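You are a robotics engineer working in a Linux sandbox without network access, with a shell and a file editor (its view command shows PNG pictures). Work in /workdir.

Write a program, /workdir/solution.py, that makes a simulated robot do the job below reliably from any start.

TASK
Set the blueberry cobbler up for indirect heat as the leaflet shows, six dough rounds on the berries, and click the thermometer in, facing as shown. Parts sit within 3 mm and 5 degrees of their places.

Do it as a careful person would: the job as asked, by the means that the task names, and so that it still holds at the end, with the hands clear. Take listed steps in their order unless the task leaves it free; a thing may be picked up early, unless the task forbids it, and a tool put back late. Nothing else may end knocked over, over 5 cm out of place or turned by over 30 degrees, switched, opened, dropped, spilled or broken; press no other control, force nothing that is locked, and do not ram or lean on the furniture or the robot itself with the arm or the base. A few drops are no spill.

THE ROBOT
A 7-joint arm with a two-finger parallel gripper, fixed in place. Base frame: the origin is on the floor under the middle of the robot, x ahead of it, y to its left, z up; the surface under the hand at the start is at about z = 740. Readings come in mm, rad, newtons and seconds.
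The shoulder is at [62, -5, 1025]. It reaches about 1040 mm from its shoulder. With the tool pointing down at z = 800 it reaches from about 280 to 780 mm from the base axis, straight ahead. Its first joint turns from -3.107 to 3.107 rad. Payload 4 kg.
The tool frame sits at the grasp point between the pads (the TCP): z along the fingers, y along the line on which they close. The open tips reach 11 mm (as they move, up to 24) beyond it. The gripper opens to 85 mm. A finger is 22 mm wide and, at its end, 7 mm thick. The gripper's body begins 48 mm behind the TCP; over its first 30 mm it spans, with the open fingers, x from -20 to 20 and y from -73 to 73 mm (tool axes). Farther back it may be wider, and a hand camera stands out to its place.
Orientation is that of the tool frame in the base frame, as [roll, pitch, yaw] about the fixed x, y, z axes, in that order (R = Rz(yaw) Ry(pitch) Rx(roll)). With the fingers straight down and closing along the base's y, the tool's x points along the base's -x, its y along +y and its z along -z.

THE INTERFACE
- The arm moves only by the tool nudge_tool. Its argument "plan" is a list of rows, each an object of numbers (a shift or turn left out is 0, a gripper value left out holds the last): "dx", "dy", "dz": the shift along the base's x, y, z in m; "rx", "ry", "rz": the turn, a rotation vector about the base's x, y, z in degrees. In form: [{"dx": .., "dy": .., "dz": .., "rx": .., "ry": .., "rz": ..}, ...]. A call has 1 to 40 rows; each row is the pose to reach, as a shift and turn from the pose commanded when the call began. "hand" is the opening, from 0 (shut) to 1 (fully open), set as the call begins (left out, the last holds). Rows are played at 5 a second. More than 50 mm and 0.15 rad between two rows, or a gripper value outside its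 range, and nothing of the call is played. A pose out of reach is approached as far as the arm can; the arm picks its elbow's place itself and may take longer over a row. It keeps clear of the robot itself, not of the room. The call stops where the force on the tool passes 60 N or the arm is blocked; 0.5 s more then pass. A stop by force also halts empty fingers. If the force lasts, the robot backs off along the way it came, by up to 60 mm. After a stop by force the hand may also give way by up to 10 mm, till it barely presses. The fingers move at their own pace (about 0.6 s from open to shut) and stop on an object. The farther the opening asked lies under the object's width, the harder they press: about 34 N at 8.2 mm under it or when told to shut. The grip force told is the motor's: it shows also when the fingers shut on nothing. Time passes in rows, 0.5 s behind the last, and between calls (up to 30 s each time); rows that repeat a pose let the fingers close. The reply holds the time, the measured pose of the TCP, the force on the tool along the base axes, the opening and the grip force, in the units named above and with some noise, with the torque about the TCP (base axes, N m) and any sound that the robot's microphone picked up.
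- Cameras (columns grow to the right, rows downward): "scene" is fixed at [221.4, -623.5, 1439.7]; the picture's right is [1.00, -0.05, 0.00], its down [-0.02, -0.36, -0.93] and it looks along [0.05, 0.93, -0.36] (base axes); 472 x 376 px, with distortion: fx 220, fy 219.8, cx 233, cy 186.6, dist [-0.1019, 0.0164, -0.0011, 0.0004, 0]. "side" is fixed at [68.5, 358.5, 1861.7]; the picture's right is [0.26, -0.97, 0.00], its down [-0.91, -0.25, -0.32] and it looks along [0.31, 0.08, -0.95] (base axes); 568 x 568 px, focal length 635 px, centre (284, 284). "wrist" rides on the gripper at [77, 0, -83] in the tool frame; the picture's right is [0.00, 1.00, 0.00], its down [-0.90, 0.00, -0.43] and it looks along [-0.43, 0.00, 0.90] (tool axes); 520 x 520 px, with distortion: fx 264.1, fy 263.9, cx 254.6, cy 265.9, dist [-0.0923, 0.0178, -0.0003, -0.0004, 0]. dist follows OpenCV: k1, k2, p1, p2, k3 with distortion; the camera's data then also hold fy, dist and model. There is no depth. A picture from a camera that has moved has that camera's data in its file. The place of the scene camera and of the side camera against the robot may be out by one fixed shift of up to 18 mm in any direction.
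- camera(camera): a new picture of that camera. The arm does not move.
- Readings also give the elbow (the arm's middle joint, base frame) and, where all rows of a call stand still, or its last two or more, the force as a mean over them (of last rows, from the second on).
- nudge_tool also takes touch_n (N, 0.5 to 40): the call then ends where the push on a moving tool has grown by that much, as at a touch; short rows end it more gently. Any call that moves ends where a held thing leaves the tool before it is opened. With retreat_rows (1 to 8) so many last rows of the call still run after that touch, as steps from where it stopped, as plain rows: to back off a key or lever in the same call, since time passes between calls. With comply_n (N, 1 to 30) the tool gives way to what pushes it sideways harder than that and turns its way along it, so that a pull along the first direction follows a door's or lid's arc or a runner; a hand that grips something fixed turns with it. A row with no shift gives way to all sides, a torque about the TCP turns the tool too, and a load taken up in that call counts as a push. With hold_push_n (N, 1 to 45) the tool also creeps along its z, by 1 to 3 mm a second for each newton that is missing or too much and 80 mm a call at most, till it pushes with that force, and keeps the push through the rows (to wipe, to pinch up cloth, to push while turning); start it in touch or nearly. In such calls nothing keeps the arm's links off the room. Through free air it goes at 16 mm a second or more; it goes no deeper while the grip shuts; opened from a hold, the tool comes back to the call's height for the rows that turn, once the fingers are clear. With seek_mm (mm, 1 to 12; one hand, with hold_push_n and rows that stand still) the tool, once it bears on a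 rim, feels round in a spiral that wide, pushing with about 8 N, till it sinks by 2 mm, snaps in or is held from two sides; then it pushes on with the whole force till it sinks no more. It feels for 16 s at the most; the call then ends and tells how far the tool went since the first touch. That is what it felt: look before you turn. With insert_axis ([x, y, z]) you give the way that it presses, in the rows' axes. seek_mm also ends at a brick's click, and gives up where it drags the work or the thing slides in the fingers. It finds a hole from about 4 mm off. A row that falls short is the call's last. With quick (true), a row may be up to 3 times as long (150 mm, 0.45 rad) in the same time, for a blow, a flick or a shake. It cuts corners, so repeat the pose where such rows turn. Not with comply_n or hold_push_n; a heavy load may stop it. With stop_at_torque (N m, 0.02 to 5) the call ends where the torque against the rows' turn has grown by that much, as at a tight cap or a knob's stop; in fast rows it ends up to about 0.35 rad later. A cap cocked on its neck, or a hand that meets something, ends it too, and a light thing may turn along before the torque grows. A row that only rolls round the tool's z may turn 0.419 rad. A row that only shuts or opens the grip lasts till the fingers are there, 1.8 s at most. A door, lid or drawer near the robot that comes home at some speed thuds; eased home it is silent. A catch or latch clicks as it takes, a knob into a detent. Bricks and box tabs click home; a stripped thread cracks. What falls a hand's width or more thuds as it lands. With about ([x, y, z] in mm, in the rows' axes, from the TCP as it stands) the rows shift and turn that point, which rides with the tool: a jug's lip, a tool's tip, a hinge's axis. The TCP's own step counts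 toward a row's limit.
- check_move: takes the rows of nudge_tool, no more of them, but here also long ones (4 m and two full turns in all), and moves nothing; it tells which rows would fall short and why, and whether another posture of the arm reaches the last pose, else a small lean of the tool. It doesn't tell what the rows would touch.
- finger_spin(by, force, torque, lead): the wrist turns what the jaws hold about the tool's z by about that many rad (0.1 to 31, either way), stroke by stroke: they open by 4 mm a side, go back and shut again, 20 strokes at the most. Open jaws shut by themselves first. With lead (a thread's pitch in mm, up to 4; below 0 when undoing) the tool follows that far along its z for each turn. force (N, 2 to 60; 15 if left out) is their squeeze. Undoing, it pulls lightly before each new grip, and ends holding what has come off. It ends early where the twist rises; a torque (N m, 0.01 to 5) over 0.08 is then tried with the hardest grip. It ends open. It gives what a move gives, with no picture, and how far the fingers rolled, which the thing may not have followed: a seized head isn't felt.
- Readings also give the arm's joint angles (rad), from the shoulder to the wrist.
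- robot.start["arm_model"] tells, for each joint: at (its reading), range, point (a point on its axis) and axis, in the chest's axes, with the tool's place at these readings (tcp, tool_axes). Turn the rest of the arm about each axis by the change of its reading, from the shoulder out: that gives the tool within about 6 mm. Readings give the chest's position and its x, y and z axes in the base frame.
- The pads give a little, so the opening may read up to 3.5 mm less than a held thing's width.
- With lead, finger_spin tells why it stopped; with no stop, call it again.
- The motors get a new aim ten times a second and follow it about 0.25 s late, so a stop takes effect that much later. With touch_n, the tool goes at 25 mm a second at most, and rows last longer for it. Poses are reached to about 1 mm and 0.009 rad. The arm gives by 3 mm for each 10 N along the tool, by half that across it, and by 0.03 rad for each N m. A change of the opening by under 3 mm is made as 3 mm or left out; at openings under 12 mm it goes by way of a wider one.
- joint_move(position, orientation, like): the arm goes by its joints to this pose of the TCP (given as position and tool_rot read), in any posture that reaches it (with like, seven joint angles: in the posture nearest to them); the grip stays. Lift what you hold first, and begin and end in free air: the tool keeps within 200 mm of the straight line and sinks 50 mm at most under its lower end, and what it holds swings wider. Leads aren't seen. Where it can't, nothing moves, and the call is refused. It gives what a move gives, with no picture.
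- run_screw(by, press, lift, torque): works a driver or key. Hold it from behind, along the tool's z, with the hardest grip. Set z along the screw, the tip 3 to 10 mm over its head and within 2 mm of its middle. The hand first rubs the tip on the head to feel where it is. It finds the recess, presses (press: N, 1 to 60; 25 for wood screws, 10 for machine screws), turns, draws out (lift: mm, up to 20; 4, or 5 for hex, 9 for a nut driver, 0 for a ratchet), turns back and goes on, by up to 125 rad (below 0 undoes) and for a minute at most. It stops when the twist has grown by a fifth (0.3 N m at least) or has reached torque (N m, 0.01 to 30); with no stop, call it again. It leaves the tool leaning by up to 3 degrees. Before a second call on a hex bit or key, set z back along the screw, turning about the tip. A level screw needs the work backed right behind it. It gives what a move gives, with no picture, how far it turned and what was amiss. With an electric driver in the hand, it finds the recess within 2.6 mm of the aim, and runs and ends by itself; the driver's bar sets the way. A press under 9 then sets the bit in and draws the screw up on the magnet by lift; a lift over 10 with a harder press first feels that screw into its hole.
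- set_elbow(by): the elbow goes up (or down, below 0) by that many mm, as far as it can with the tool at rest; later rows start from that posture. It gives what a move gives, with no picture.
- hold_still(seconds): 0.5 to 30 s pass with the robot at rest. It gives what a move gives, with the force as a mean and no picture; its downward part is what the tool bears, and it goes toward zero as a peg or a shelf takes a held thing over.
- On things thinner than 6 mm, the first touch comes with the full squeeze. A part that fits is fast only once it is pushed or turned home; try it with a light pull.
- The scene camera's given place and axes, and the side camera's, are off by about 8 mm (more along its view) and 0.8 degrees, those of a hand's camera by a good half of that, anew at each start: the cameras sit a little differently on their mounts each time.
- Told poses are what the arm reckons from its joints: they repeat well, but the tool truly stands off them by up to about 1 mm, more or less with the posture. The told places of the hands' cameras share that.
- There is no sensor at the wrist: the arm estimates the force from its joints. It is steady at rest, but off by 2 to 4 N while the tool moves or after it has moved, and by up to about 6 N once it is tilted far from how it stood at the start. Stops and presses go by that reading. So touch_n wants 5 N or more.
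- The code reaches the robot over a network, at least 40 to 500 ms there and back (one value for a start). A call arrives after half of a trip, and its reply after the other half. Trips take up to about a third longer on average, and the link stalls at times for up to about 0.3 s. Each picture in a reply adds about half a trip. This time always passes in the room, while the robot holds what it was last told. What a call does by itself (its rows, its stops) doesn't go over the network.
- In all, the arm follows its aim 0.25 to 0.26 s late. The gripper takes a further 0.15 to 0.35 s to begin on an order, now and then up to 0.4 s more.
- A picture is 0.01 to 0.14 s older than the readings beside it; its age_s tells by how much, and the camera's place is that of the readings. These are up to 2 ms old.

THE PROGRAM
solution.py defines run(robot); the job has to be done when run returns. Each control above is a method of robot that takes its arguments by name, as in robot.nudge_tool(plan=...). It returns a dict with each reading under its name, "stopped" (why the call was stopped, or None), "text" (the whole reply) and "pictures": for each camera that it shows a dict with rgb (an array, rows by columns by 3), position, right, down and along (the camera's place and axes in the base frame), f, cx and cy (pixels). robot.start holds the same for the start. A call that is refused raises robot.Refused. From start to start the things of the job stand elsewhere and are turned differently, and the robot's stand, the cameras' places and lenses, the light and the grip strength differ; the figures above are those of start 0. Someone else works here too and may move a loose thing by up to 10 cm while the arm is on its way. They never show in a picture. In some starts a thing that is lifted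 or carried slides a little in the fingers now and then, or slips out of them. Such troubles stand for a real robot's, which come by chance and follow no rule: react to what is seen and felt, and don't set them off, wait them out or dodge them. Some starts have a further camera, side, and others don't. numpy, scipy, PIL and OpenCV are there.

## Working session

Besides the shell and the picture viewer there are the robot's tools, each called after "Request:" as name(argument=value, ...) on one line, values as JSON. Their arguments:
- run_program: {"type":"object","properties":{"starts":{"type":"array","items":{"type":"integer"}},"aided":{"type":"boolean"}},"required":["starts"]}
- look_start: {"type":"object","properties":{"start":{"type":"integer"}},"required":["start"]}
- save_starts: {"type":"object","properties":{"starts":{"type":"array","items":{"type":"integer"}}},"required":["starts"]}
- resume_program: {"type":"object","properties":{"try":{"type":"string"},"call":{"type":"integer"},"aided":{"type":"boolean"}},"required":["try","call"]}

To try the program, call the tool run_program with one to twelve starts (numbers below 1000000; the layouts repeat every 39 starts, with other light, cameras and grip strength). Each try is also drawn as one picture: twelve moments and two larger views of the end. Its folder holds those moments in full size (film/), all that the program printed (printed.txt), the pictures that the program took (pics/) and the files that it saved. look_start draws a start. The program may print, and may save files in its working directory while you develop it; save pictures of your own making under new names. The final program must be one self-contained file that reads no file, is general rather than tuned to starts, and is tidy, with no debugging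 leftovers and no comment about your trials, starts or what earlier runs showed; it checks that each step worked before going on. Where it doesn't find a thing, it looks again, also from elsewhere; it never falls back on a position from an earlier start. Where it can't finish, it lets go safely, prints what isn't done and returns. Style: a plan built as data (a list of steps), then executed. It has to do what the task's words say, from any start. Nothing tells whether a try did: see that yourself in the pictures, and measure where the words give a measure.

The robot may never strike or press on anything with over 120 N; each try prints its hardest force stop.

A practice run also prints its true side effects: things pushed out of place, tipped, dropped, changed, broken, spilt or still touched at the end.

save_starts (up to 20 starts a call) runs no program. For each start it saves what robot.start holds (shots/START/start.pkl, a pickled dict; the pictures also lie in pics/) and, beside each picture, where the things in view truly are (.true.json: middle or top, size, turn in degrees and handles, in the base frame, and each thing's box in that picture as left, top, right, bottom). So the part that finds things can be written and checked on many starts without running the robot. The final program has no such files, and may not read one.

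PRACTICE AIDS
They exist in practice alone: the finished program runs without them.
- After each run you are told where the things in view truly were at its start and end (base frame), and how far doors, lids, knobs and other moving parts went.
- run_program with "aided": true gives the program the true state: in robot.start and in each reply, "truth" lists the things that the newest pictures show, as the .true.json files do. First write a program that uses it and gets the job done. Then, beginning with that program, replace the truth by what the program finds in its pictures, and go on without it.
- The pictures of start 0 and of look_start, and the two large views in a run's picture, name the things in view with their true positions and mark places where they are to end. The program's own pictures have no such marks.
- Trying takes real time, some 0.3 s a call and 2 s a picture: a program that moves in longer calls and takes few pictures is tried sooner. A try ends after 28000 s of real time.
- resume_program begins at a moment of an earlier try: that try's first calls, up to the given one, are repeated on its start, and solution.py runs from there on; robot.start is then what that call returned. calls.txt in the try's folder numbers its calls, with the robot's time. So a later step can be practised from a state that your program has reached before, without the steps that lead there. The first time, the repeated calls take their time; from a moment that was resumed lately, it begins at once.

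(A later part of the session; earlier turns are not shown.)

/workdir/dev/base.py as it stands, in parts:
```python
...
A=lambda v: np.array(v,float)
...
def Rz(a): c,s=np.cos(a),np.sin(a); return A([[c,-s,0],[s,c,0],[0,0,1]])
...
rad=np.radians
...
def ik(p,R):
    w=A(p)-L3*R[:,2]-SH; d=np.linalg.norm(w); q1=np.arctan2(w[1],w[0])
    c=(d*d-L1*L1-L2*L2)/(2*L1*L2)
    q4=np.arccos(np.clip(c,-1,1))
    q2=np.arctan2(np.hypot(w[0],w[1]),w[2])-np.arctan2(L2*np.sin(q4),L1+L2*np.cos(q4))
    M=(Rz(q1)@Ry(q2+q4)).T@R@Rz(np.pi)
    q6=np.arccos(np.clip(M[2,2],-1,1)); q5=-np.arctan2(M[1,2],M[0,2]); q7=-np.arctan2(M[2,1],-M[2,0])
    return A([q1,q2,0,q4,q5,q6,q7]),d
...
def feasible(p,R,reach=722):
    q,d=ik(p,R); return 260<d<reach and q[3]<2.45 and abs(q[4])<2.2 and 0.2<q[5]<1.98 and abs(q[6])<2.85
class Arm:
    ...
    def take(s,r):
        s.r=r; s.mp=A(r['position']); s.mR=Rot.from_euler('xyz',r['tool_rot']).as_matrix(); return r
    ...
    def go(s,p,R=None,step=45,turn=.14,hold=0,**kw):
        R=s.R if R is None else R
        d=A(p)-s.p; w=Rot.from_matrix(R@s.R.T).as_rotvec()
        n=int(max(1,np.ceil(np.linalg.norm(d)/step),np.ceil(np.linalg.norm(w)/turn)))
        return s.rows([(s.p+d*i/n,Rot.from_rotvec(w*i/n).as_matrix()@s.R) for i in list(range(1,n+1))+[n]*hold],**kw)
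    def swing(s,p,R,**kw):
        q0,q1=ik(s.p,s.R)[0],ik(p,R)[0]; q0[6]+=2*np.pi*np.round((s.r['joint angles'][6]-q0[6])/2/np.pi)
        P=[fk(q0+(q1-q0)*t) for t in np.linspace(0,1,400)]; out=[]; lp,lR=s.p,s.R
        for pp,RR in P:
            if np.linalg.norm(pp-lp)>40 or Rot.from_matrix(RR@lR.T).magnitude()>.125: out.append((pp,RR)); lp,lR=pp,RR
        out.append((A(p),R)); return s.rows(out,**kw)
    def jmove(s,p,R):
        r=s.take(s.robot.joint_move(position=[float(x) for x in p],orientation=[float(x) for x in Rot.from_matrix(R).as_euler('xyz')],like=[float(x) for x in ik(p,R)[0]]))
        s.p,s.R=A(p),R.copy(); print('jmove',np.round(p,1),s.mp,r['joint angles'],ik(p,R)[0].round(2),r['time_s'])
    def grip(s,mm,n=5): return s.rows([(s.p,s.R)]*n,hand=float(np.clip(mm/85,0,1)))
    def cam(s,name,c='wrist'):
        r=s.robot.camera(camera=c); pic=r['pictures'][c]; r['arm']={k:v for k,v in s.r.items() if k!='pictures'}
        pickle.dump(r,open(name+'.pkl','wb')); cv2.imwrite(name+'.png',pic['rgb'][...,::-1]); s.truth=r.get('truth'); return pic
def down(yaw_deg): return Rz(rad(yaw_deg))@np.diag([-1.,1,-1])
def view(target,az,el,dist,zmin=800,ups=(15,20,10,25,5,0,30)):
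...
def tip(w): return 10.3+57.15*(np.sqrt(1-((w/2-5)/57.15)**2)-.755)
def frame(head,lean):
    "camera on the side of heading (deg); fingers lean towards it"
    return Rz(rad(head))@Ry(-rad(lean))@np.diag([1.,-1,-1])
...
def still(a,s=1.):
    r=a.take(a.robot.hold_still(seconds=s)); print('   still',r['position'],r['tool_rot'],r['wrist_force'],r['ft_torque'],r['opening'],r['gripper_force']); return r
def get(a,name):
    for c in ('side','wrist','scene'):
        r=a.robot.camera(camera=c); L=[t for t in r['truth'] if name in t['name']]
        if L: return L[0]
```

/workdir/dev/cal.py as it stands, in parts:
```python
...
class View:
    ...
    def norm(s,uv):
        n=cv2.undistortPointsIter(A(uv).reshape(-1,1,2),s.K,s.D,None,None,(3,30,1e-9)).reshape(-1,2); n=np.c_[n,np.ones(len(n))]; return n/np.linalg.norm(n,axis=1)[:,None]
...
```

```bash
cd /workdir/runs/; for s in 20 4; do grep -v "stopped\|^go" 009_start$s/printed.txt | head -19 | cut -c1-130; done
```

```text
jmove [ 450. -100.  950.] [ 450.2 -100.3  950.2] [-0.229, 0.326, 0.033, 1.791, -0.012, 1.028, -1.299] [-0.25  0.33  0.    1.79 -0.
TEST A [442.0, -196.0, 766.0] -89.0
   still [378.6, -196.7, 798.8] [-3.005, 0.0, -1.552] [-0.8, 0.5, 0.0] [0.0, 0.08, -0.06] 25.2 0.1
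   still [378.6, -196.6, 798.8] [-3.005, 0.0, -1.552] [-0.9, 0.5, 0.0] [0.0, 0.07, -0.06] 0.0 29.5
   at (0, 0, 30) [ 495. -230.  736.] -89.0 tilt 0 0.0 [0.6, 1.2, -1.5] [-0.15, 0.17, -0.18]
   at (0, 0, 70) [ 495. -230.  696.] -89.0 tilt 0 0.0 [3.0, 2.1, -0.8] [-0.28, 0.51, -0.23]
   at (0, 0, 100) [ 495. -230.  666.] -89.0 tilt 0 0.0 [1.2, 1.5, -1.0] [-0.28, 0.22, -0.23]
   at (100, 50, 100) [ 395. -280.  666.] -89.0 tilt 0 0.0 [-0.1, 1.1, -0.1] [-0.21, 0.03, -0.25]
   at (0, 0, 100) [ 495. -230.  666.] -89.0 tilt 0 0.0 [1.3, 1.2, 1.8] [0.05, 0.31, -0.04]
   at (0, 0, 70) [ 495. -230.  696.] -89.0 tilt 0 0.0 [0.8, 1.4, 2.6] [-0.16, 0.29, -0.11]
   still [378.6, -197.0, 868.3] [-3.004, -0.002, -1.552] [0.9, 1.4, 2.6] [-0.16, 0.31, -0.11] 0.0 29.6
   later [ 495. -230.  696.] -89.0 tilt 0
TEST C [495.0, -230.0, 766.0] -89.0
   still [497.3, -340.8, 799.9] [-3.004, 0.0, 0.017] [1.0, 1.2, 0.1] [-0.35, 0.29, 0.0] 56.1 0.1
   still [497.2, -340.6, 799.9] [-2.993, 0.0, 0.019] [-0.8, 2.5, 1.6] [-0.32, 0.0, -0.06] 34.4 40.5
   at (0, 0, 30) [ 495. -237.  749.] -90.0 tilt 10 33.6 [-1.7, 1.5, -2.2] [0.04, -0.17, -0.19]
   at (0, 0, 70) [ 495. -250.  727.] -90.0 tilt 24 30.4 [-0.2, 0.0, -1.9] [0.76, 0.07, -0.1]
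   at (0, 0, 100) [ 495. -268.  711.] -90.0 tilt 38 26.0 [-0.6, 1.7, 2.2] [0.58, 0.33, -0.34]
   at (100, 50, 100) [ 490. -271.  712.] -88.0 tilt 39 25.6 [-2.4, -1.3, 5.0] [0.65, 0.39, 0.2]
jmove [ 450. -100.  950.] [ 450.2 -100.2  950.7] [-0.218, 0.325, 0.051, 1.794, -0.021, 1.025, -1.295] [-0.25  0.33  0.    1.79 -0.
TEST A [488.0, -134.0, 766.0] -94.0
   still [424.9, -129.5, 798.4] [-3.002, -0.004, -1.643] [0.7, 0.2, 2.4] [-0.08, 0.17, -0.08] 24.9 0.0
   still [424.7, -129.4, 798.5] [-2.995, -0.002, -1.644] [-1.3, 0.4, 1.6] [-0.34, -0.08, -0.15] 3.6 30.1
   at (0, 0, 30) [ 486. -133.  758.] -94.0 tilt 7 4.5 [0.7, 0.9, -5.9] [-0.02, 0.54, -0.28]
   at (0, 0, 70) [ 486. -133.  757.] -94.0 tilt 9 4.8 [-0.4, 1.8, -5.9] [-0.19, 0.36, -0.11]
   at (0, 0, 100) [ 486. -133.  757.] -94.0 tilt 9 4.8 [-1.0, 1.6, -4.7] [-0.13, 0.29, -0.27]
   at (100, 50, 100) [ 486. -133.  756.] -94.0 tilt 9 4.8 [-2.5, 0.5, -5.7] [-0.1, 0.04, -0.15]
   at (0, 0, 100) [ 485. -132.  756.] -94.0 tilt 9 4.8 [1.2, 2.6, -5.1] [-0.26, 0.73, -0.18]
   at (0, 0, 70) [ 485. -133.  755.] -94.0 tilt 10 4.8 [1.7, 2.4, -5.5] [-0.21, 0.66, -0.29]
   still [424.3, -129.9, 868.4] [-3.002, 0.0, -1.64] [1.8, 2.4, -5.5] [-0.2, 0.66, -0.28] 4.8 31.7
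   later [ 485. -133.  755.] -94.0 tilt 10
TEST C [488.0, -133.0, 766.0] -94.0
   still [480.2, -244.0, 799.6] [-3.002, 0.0, -0.069] [1.5, 1.3, 1.0] [-0.15, 0.07, 0.01] 56.1 0.0
   still [480.3, -244.0, 799.8] [-2.997, -0.002, -0.064] [0.3, 0.9, 2.0] [0.61, -0.01, 0.1] 34.5 33.5
   at (0, 0, 30) [ 489. -141.  750.] -95.0 tilt 10 33.6 [0.5, 0.2, -3.0] [0.04, 0.15, 0.0]
   at (0, 0, 70) [ 490. -149.  696.] -94.0 tilt 0 23.7 [0.9, 3.0, 1.1] [-0.48, -0.08, -0.21]
   at (0, 0, 100) [ 490. -149.  666.] -94.0 tilt 0 0.0 [-0.3, 1.1, 0.4] [0.06, 0.06, -0.09]
   at (100, 50, 100) [ 390. -199.  666.] -94.0 tilt 0 0.0 [-1.0, 0.2, 1.0] [-0.21, -0.18, -0.18]
```

```bash
cd /workdir
cat dev/base.py > solution.py; cat >> solution.py <<'E'
def run(robot):
    a=Arm(robot); a.quiet=1
    a.jmove(A([450,-300,950]),frame(-90,0))
    a.cam('x','side'); L=[t for t in a.truth if 'dough' in t['name'] and t['tilt']==0]; L.sort(key=lambda t:t['centre'][0])
    for t,ws in zip(L,[(45,44,43),(42,),(41,),(39.5,),(37,),(33,)]):
        c=A(t['centre']); R=frame(-90,0); p=c+[0,0,tip(44)-4]
        a.swing(p+[0,0,60],R,hand=54/85); a.go(p,step=15,hold=1)
        for w in ws:
            a.grip(w,6); r=a.take(robot.hold_still(seconds=1)); o=r['opening'],r['gripper_force']
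            a.go(p+[0,0,30],step=10); a.cam('x','side'); u=min((u for u in a.truth if 'dough' in u['name']),key=lambda u:np.linalg.norm(A(u['centre'])-c))
            print('ROUND',c,w,o,a.r['opening'],a.r['gripper_force'],u['centre'],u['size'],u['tilt']); a.cam(f'round{w}')
            a.go(p,step=10); a.grip(54)
        a.go(p+[0,0,60])
    t=get(a,'trivet'); c=A([*t['centre'][:2],740]); R=frame(t['yaw']-90,0)
    if not feasible(c+[0,0,80],R): R=frame(t['yaw']+90,0)
    a.swing(c+[0,0,150],R)
    for w in (68,58,14):
        a.go(c+[0,0,70],hand=w/85,hold=2)
        for z in (30,26,22,18,14,10,6):
            r=a.go(c+[0,0,z+tip(w)],step=10,hold=2); print('TRIV',w,z,round(r['position'][2]-740-tip(w),1),r['wrist_force'],r['gripper_force'])
            if r['wrist_force'][2]>10: break
        a.go(c+[0,0,70])
E
```

```text
(no output)
```

Request:
run_program(starts=[32], aided=true)

```text
start 32: the program ran to its end; ended at 128 s after 102 calls; force stops 0; side effects: cb trivet is still touched; picture: runs/010_start32/film.png
truly, at the start (base frame, mm): iron baking grate middle [485.0, -447.0, 757.0], turned -178.0 degrees; heat shield middle [765.0, -419.0, 750.0], turned 107.0 degrees; wire trivet middle [120.0, -510.0, 755.0], turned -42.0 degrees; blueberry dish middle [237.0, -244.0, 766.0], turned 179.0 degrees; dough round middle [624.0, -207.0, 758.0], turned -53.0 degrees; dough round middle [513.0, -186.0, 758.0], turned 36.0 degrees; dough round middle [438.0, -209.0, 758.0], turned -136.0 degrees; dough round middle [595.0, -298.0, 758.0], turned 155.0 degrees; dough round middle [511.0, -259.0, 758.0], turned -74.0 degrees; dough round middle [436.0, -283.0, 758.0], turned -67.0 degrees; grate thermometer middle [795.0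, -204.0, 748.0], turned 35.0 degrees; floured board middle [513.0, -249.0, 744.0], turned 178.0 degrees; wooden block middle [745.0, -231.0, 751.0], turned 164.0 degrees
truly, at the end (base frame, mm): iron baking grate middle [485.0, -447.0, 757.0], turned -178.0 degrees; heat shield middle [765.0, -419.0, 750.0], turned 107.0 degrees; wire trivet middle [121.0, -508.0, 793.0], turned -42.0 degrees; blueberry dish middle [237.0, -244.0, 766.0], turned 179.0 degrees; dough round middle [624.0, -207.0, 758.0], turned -54.0 degrees; dough round middle [513.0, -186.0, 758.0], turned 36.0 degrees; dough round middle [437.0, -209.0, 758.0], turned -136.0 degrees; dough round middle [595.0, -298.0, 758.0], turned 155.0 degrees; dough round middle [511.0, -259.0, 758.0], turned -74.0 degrees; dough round middle [436.0, -283.0, 758.0], turned -67.0 degrees; grate thermometer middle [795.0, -204.0, 748.0], turned 35.0 degrees; gas valve middle [-100.0, -435.0, 764.0], turned -146.0 degrees; gas valve middle [-100.0, -365.0, 764.0], turned -163.0 degrees; gas valve middle [-100.0, -295.0, 764.0], turned 180.0 degrees; sealing washer middle [-185.0, -423.0, 762.0], turned -180.0 degrees; sealing washer middle [-185.0, -365.0, 762.0], turned -180.0 degrees
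jmove [ 450. -300.  950.] [ 449.7 -300.3  950.1] [-0.639, 0.515, 0.033, 1.487, -0.019, 1.143, -0.894] [-0.66  0.51  0.    1.49 -0.    1.14 -0.92] 5.4
ROUND [ 436. -283.  758.] 45 (45.2, 0.1) 45.2 0.0 [436.0, -283.0, 758.0] [44.0, 44.0, 20.0] 0
ROUND [ 436. -283.  758.] 44 (44.0, 0.0) 44.0 0.2 [436.0, -283.0, 758.0] [44.0, 44.0, 20.0] 0
ROUND [ 436. -283.  758.] 43 (43.6, 0.6) 43.6 0.8 [436.0, -284.0, 789.0] [44.0, 44.0, 20.0] 0
go [ 438.  -209.   775.7] -> [ 437.5 -209.3  775.2] stop stopped in row 6: the held thing left the tool; the commanded pose is now the measured one F [0.0, 0.5, 1.6] T [0.08, -0.24, 0.19] op 42.4 0.0 t 38.7
    ['stopped in row 6: the held thing left the tool; the commanded pose is now the measured one'] [-0.487, 0.682, 0.035, 1.901, -0.042, 0.562, -1.021]
ROUND [ 438. -209.  758.] 42 (42.8, 0.3) 42.8 0.4 [438.0, -209.0, 789.0] [44.0, 44.0, 20.0] 0
ROUND [ 511. -259.  758.] 41 (40.8, 2.5) 40.8 2.4 [511.0, -259.0, 788.0] [44.0, 44.0, 20.0] 0
ROUND [ 513. -186.  758.] 39.5 (40.4, 2.1) 40.4 2.5 [513.0, -186.0, 788.0] [44.0, 44.0, 20.0] 0
ROUND [ 595. -298.  758.] 37 (38.8, 4.7) 38.8 4.2 [595.0, -298.0, 787.0] [44.0, 44.0, 20.0] 0
ROUND [ 624. -207.  758.] 33 (35.6, 11.1) 35.6 10.8 [624.0, -207.0, 787.0] [44.0, 44.0, 20.0] 0
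TRIV 68 30 29.8 [-0.8, 1.4, 1.4] 0.0
TRIV 68 26 25.8 [-0.3, 0.7, 1.2] 0.0
TRIV 68 22 24.6 [-0.7, 0.5, 5.6] 0.1
TRIV 68 18 24.3 [0.6, 2.0, 13.1] 3.0
TRIV 58 30 29.7 [0.0, 1.8, 0.2] 0.1
TRIV 58 26 26.1 [-0.5, 2.2, 0.6] 0.1
TRIV 58 22 22.1 [-0.8, 2.3, 1.1] 0.2
TRIV 58 18 20.1 [-0.9, 3.3, 4.9] 0.1
TRIV 58 14 15.0 [-1.5, 3.9, 3.9] 0.1
TRIV 58 10 10.8 [-1.7, 3.0, 3.3] 0.1
TRIV 58 6 6.9 [-1.9, 3.1, 3.9] 0.0
TRIV 14 30 29.6 [-1.6, 0.7, -0.5] 0.2
TRIV 14 26 26.1 [-1.2, 0.9, -0.1] 0.0
TRIV 14 22 22.0 [-0.8, 0.6, 0.2] 0.0
TRIV 14 18 19.4 [-0.8, -0.6, 3.1] 0.1
TRIV 14 14 15.2 [0.6, -0.5, 2.8] 0.0
TRIV 14 10 10.3 [-0.9, -0.7, 1.6] 0.1
TRIV 14 6 6.5 [-0.1, 0.8, 2.7] 0.1
```

```bash
cd /workdir
cat dev/base.py > solution.py; cat >> solution.py <<'E'
def run(robot):
    a=Arm(robot); a.quiet=1
    t=get(a,'thermo'); s=t['yaw']+90; S=Rz(rad(s))@A([1,0,0]); D=A([*t['centre'][:2],747])-15.5*S
    th=50; R=frame(s,th); p=D+7*S+[0,0,3]-R[:,2]*tip(46)
    a.swing(p+[0,0,100],R,hand=60/85); a.go(p+[0,0,30]); a.go(p,step=10,hold=1); still(a); a.cam('t0'); a.grip(0,7); still(a); a.cam('t1')
    a.go(p+[0,0,120],step=20); print(get(a,'thermo')); a.cam('t2')
    Dl=R.T@(D-p); Sl=R.T@S
    K=A([452,-446,740])+Rz(rad(-178))@A([131,-78.5,34])
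    R2=frame(178+-10,th-90); print(R2@Sl)
    p2=K+[0,0,54]-R2@Dl; print(ik(p2,R2))
    a.swing(p2+[0,0,70],R2); a.go(p2+[0,0,5],step=15,hold=1); a.cam('t3'); print(get(a,'thermo'))
    for z in (0,-3,-6,-8,-10,-12):
        r=a.go(p2+[0,0,z],step=3,hold=2); print('IN',z,(a.mp-p2).round(1),r['wrist_force'])
        if r['wrist_force'][2]>6: break
    a.cam('t4'); a.grip(60); print(get(a,'thermo')); a.go(a.p-R2[:,2]*50); a.cam('t5'); a.go(a.p+[0,0,60])
    t=get(a,'thermo'); print(t)
    R3=frame(168-90-180,0); p3=K+[0,0,39+tip(14)]; print(ik(p3,R3))
    a.swing(p3+[0,0,110],R3,hand=34/85); a.cam('t6'); a.go(p3,step=15,hold=1); a.grip(0,7); still(a); a.cam('t7')
    a.swing(p3,frame(-178,0)); print(a.r['text']); a.go(p3,frame(-178,0)); t=get(a,'thermo'); print(t)
    a.quiet=0
    for z in range(-1,-20,-1):
        r=a.go(p3+[0,0,z],step=3,hold=2)
        if r['wrist_force'][2]>30 or 'click' in r['text']: break
    print(get(a,'thermo')); a.go(a.p+[0,0,5],step=2,hold=2);  a.grip(34); a.go(a.p+[0,0,90]); print(get(a,'thermo'))
    for az,nm in ((-88,'f'),(-60,'g')):
        v=view(K+[0,0,40],az,30,140,800); a.swing(v[0]+[0,0,60],v[1],hand=1.); a.go(*v); a.cam(nm); a.go(a.p+[0,0,60])
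E
```

```text
(no output)
```

Request:
run_program(starts=[15], aided=true)

```text
start 15: the program ran to its end; ended at 94 s after 65 calls; force stops 0; side effects: none; picture: runs/011_start15/film.png
truly, at the start (base frame, mm): iron baking grate middle [452.0, -446.0, 757.0], turned -178.0 degrees; heat shield middle [723.0, -450.0, 750.0], turned -95.0 degrees; wire trivet middle [43.0, -476.0, 755.0], turned -18.0 degrees; blueberry dish middle [130.0, -229.0, 766.0], turned 179.0 degrees; dough round middle [514.0, -202.0, 758.0], turned -178.0 degrees; dough round middle [408.0, -192.0, 758.0], turned -56.0 degrees; dough round middle [306.0, -181.0, 754.0], turned 155.0 degrees; dough round middle [517.0, -287.0, 758.0], turned -178.0 degrees; dough round middle [440.0, -279.0, 758.0], turned -86.0 degrees; dough round middle [321.0, -281.0, 757.0], turned -49.0 degrees; grate thermometer middle [608.0, -242.0, 748.0], turned 155.0 degrees; floured board middle [439.0, -242.0, 744.0], turned -178.0 degrees; leaflet middle [495.0, -688.0, 873.0], turned 180.0 degrees
truly, at the end (base frame, mm): iron baking grate middle [452.0, -446.0, 757.0], turned -178.0 degrees; heat shield middle [723.0, -450.0, 750.0], turned -95.0 degrees; wire trivet middle [43.0, -476.0, 755.0], turned -18.0 degrees; blueberry dish middle [130.0, -229.0, 766.0], turned 179.0 degrees; dough round middle [514.0, -202.0, 758.0], turned -178.0 degrees; dough round middle [408.0, -192.0, 758.0], turned -56.0 degrees; dough round middle [306.0, -181.0, 754.0], turned 155.0 degrees; dough round middle [517.0, -287.0, 758.0], turned -178.0 degrees; dough round middle [440.0, -279.0, 758.0], turned -86.0 degrees; dough round middle [321.0, -281.0, 757.0], turned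 -49.0 degrees; grate thermometer middle [442.0, -476.0, 764.0], turned 102.0 degrees; floured board middle [439.0, -242.0, 744.0], turned -178.0 degrees; leaflet middle [495.0, -688.0, 873.0], turned 180.0 degrees; wooden block middle [687.0, -225.0, 751.0], turned -179.0 degrees
 -372.1  826.3] -> [ 318.2 -371.6  826.2] stop None F [-0.5, -1.3, 1.4] T [0.02, -0.01, -0.02] op 0.0 25.7 t 61.9
go [ 318.3 -372.1  825.3] -> [ 318.4 -372.   825. ] stop None F [-0.6, -1.0, 1.4] T [-0.06, -0.02, -0.01] op 0.0 25.8 t 63.2
go [ 318.3 -372.1  824.3] -> [ 318.1 -371.6  824.2] stop None F [-0.2, -1.1, 1.7] T [-0.1, 0.06, -0.07] op 0.0 25.3 t 64.5
go [ 318.3 -372.1  823.3] -> [ 318.1 -371.8  823. ] stop None F [-0.2, -1.2, 1.4] T [-0.17, 0.11, 0.04] op 0.0 25.6 t 65.9
go [ 318.3 -372.1  822.3] -> [ 318.2 -371.7  822.1] stop None F [0.1, -1.1, 1.5] T [-0.29, 0.11, 0.03] op 0.0 24.7 t 67.2
go [ 318.3 -372.1  821.3] -> [ 318.  -371.8  821.4] stop None F [-0.1, -1.3, 1.1] T [-0.08, -0.06, -0.08] op 0.0 25.8 t 68.6
go [ 318.3 -372.1  820.3] -> [ 318.3 -371.8  820.3] stop None F [0.0, -1.3, 1.1] T [-0.11, 0.01, -0.06] op 0.0 26.1 t 69.9
go [ 318.3 -372.1  819.3] -> [ 318.3 -371.8  819.1] stop None F [0.2, -1.0, 1.5] T [-0.1, -0.05, -0.1] op 0.0 25.6 t 71.3
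go [ 318.3 -372.1  818.3] -> [ 318.1 -371.8  818. ] stop None F [0.0, -1.4, 1.5] T [-0.1, -0.06, 0.02] op 0.0 25.3 t 72.6
{'name': 'grate thermometer', 'centre': [442.0, -476.0, 764.0], 'size': [46.0, 16.0, 77.0], 'yaw': 102.0, 'tilt': 90, 'foot_top_z': [756.0, 772.0]}
go [ 318.3 -372.1  823.3] -> [ 318.5 -372.   823.4] stop None F [-0.4, -1.0, -0.2] T [0.0, -0.12, 0.09] op 0.0 25.4 t 74.7
go [ 318.3 -372.1  823.3] -> [ 318.5 -372.   823.3] stop None F [-0.4, -1.0, -0.3] T [0.01, -0.12, 0.08] op 33.8 0.0 t 76.9
go [ 318.3 -372.1  913.3] -> [ 318.3 -371.9  913.7] stop None F [0.1, 0.2, -0.1] T [-0.01, 0.02, -0.05] op 33.8 0.0 t 78.2
{'name': 'grate thermometer', 'centre': [442.0, -476.0, 764.0], 'size': [46.0, 16.0, 77.0], 'yaw': 102.0, 'tilt': 90, 'foot_top_z': [756.0, 772.0]}
go [ 318.1 -364.   948.7] -> [ 318.4 -363.4  948.6] stop None F [-0.6, 0.3, 0.5] T [-0.27, -0.01, 0.06] op 85.3 0.1 t 86.5
go [ 318.1 -364.   888.7] -> [ 317.8 -363.7  888. ] stop None F [0.1, 0.0, 1.1] T [-0.09, 0.03, 0.13] op 85.3 0.0 t 87.7
go [ 318.1 -364.   948.7] -> [ 317.9 -363.6  949.1] stop None F [0.0, 1.3, 0.0] T [-0.45, -0.04, 0.05] op 85.3 0.0 t 89.2
go [ 326.5 -352.4  915.3] -> [ 327.  -352.5  915.1] stop None F [-1.3, 0.2, 0.9] T [-0.06, -0.12, 0.19] op 85.3 0.1 t 91.5
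go [ 326.5 -352.4  855.3] -> [ 327.5 -351.8  855.2] stop None F [-0.2, -0.1, 1.2] T [-0.21, 0.17, 0.03] op 85.3 0.1 t 92.6
go [ 326.5 -352.4  915.3] -> [ 326.6 -352.6  915.8] stop None F [0.2, 0.2, -0.3] T [-0.24, 0.05, -0.12] op 85.3 0.1 t 94.2
```

```bash
cd /workdir; ls; ls dev runs; cat dev/base.py
```

```text
dev
pics
runs
shots
solution.py
start0
dev:
base.py
cal.py
ovl.py
rect.py
sheet0.png
sheet12.png
sheet24.png
sheet36.png
survey.py
t1.py
v.png
v2.png

runs:
002_start1
004_start0
005_start0
006_start15
007_start15
008_start7
009_start20
009_start4
010_start32
011_start15
import numpy as np, cv2, json, pickle
from scipy.spatial.transform import Rotation as Rot
A=lambda v: np.array(v,float)
def unit(v): v=A(v); return v/np.linalg.norm(v)
def Rz(a): c,s=np.cos(a),np.sin(a); return A([[c,-s,0],[s,c,0],[0,0,1]])
def Ry(a): c,s=np.cos(a),np.sin(a); return A([[c,0,s],[0,1,0],[-s,0,c]])
def Rx(a): c,s=np.cos(a),np.sin(a); return A([[1,0,0],[0,c,-s],[0,s,c]])
def wrap(a): return (a+np.pi)%(2*np.pi)-np.pi
rad=np.radians
CAM_P=A([77.,0,-83]); CAM_R=A([[0,1,0],[-0.9027,0,-0.4303],[-0.4303,0,0.9027]]).T
SH=A([60,0,1024.8]); L1,L2,L3=420.8,314.3,309.5
def ik(p,R):
    w=A(p)-L3*R[:,2]-SH; d=np.linalg.norm(w); q1=np.arctan2(w[1],w[0])
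    c=(d*d-L1*L1-L2*L2)/(2*L1*L2)
    q4=np.arccos(np.clip(c,-1,1))
    q2=np.arctan2(np.hypot(w[0],w[1]),w[2])-np.arctan2(L2*np.sin(q4),L1+L2*np.cos(q4))
    M=(Rz(q1)@Ry(q2+q4)).T@R@Rz(np.pi)
    q6=np.arccos(np.clip(M[2,2],-1,1)); q5=-np.arctan2(M[1,2],M[0,2]); q7=-np.arctan2(M[2,1],-M[2,0])
    return A([q1,q2,0,q4,q5,q6,q7]),d
def fk(q):
    R=Rz(q[0])@Ry(q[1]); e=SH+L1*R[:,2]; R=R@Rz(-q[2])@Ry(q[3]); w=e+L2*R[:,2]
    R=R@Rz(-q[4])@Ry(q[5])@Rz(-q[6])@Rz(np.pi); return w+L3*R[:,2],R
def feasible(p,R,reach=722):
    q,d=ik(p,R); return 260<d<reach and q[3]<2.45 and abs(q[4])<2.2 and 0.2<q[5]<1.98 and abs(q[6])<2.85
class Arm:
    def __init__(s,robot):
        s.robot=robot; s.take(robot.start); s.p=s.mp.copy(); s.R=s.mR.copy()
    def take(s,r):
        s.r=r; s.mp=A(r['position']); s.mR=Rot.from_euler('xyz',r['tool_rot']).as_matrix(); return r
    def rows(s,poses,**kw):
        for k in range(0,len(poses),40):
            rows=[]
            for p,R in poses[k:k+40]:
                a=(p-s.p)/1000; b=np.degrees(Rot.from_matrix(R@s.R.T).as_rotvec())
                rows.append(dict(zip(['dx','dy','dz','rx','ry','rz'],map(float,[*a,*b]))))
            r=s.take(s.robot.nudge_tool(plan=rows,**kw)); s.p,s.R=p.copy(),R.copy()
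            if not getattr(s,'quiet',0) or r['stopped']: print('go',np.round(p,1),'->',s.mp,'stop',r['stopped'],'F',r['wrist_force'],'T',r['ft_torque'],'op',r['opening'],r['gripper_force'],'t',r['time_s'])
            ex=[l for l in r['text'].split('\n') if l.split(':')[0] not in ('time_s','position','tool_rot','wrist_force','ft_torque','opening','gripper_force','joint angles','elbow','mean force','chest position','chest axes',"joints allow a turn about the tool's z of")]
            if ex: print('   ',ex, r['joint angles'])
            if r['stopped'] or 'out of reach' in r['text']: s.p=s.mp.copy(); s.R=s.mR.copy(); break
        return r
    def go(s,p,R=None,step=45,turn=.14,hold=0,**kw):
        R=s.R if R is None else R
        d=A(p)-s.p; w=Rot.from_matrix(R@s.R.T).as_rotvec()
        n=int(max(1,np.ceil(np.linalg.norm(d)/step),np.ceil(np.linalg.norm(w)/turn)))
        return s.rows([(s.p+d*i/n,Rot.from_rotvec(w*i/n).as_matrix()@s.R) for i in list(range(1,n+1))+[n]*hold],**kw)
    def swing(s,p,R,**kw):
        q0,q1=ik(s.p,s.R)[0],ik(p,R)[0]; q0[6]+=2*np.pi*np.round((s.r['joint angles'][6]-q0[6])/2/np.pi)
        P=[fk(q0+(q1-q0)*t) for t in np.linspace(0,1,400)]; out=[]; lp,lR=s.p,s.R
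        for pp,RR in P:
            if np.linalg.norm(pp-lp)>40 or Rot.from_matrix(RR@lR.T).magnitude()>.125: out.append((pp,RR)); lp,lR=pp,RR
        out.append((A(p),R)); return s.rows(out,**kw)
    def jmove(s,p,R):
        r=s.take(s.robot.joint_move(position=[float(x) for x in p],orientation=[float(x) for x in Rot.from_matrix(R).as_euler('xyz')],like=[float(x) for x in ik(p,R)[0]]))
        s.p,s.R=A(p),R.copy(); print('jmove',np.round(p,1),s.mp,r['joint angles'],ik(p,R)[0].round(2),r['time_s'])
    def grip(s,mm,n=5): return s.rows([(s.p,s.R)]*n,hand=float(np.clip(mm/85,0,1)))
    def cam(s,name,c='wrist'):
        r=s.robot.camera(camera=c); pic=r['pictures'][c]; r['arm']={k:v for k,v in s.r.items() if k!='pictures'}
        pickle.dump(r,open(name+'.pkl','wb')); cv2.imwrite(name+'.png',pic['rgb'][...,::-1]); s.truth=r.get('truth'); return pic
def down(yaw_deg): return Rz(rad(yaw_deg))@np.diag([-1.,1,-1])
def view(target,az,el,dist,zmin=800,ups=(15,20,10,25,5,0,30)):
    "camera sees target along heading az, el degrees below level"
    d=Rz(rad(az))@A([np.cos(rad(el)),0,-np.sin(rad(el))]); c=A(target)-d*dist
    e1=Rz(rad(az))@A([0,1,0]); e2=np.cross(d,e1); best=None
    for roll in sorted(range(-180,180,15),key=abs):
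        for up in ups:
            x=np.cos(rad(roll))*e1+np.sin(rad(roll))*e2
            C=np.c_[x,np.cross(d,x),d]@Rx(-rad(up)); R=C@CAM_R.T; R=Rot.from_matrix(R).as_matrix(); p=c-R@CAM_P
            low=min((p+R@A(v))[2] for v in [(11,50,12),(11,-50,12),(-11,50,12),(-11,-50,12),(0,75,-50),(0,-75,-50),(105,0,-83),(-50,0,-100),(50,0,-300),(-50,0,-300)])
            if low>=zmin and feasible(p,R): return p,R
    print('no view',target,az,el); return None
def tip(w): return 10.3+57.15*(np.sqrt(1-((w/2-5)/57.15)**2)-.755)
def frame(head,lean):
    "camera on the side of heading (deg); fingers lean towards it"
    return Rz(rad(head))@Ry(-rad(lean))@np.diag([1.,-1,-1])
def truth(a,name,cam='side',tag=None):
    a.cam(tag or 'tmp',cam); L=[t for t in a.truth if name in t['name']]
    for t in L: print('   TRUTH',tag,t['name'],t['centre'],t['yaw'],t['tilt'],t['foot_top_z'])
    return L
def still(a,s=1.):
    r=a.take(a.robot.hold_still(seconds=s)); print('   still',r['position'],r['tool_rot'],r['wrist_force'],r['ft_torque'],r['opening'],r['gripper_force']); return r
def get(a,name):
    for c in ('side','wrist','scene'):
        r=a.robot.camera(camera=c); L=[t for t in r['truth'] if name in t['name']]
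        if L: return L[0]
```

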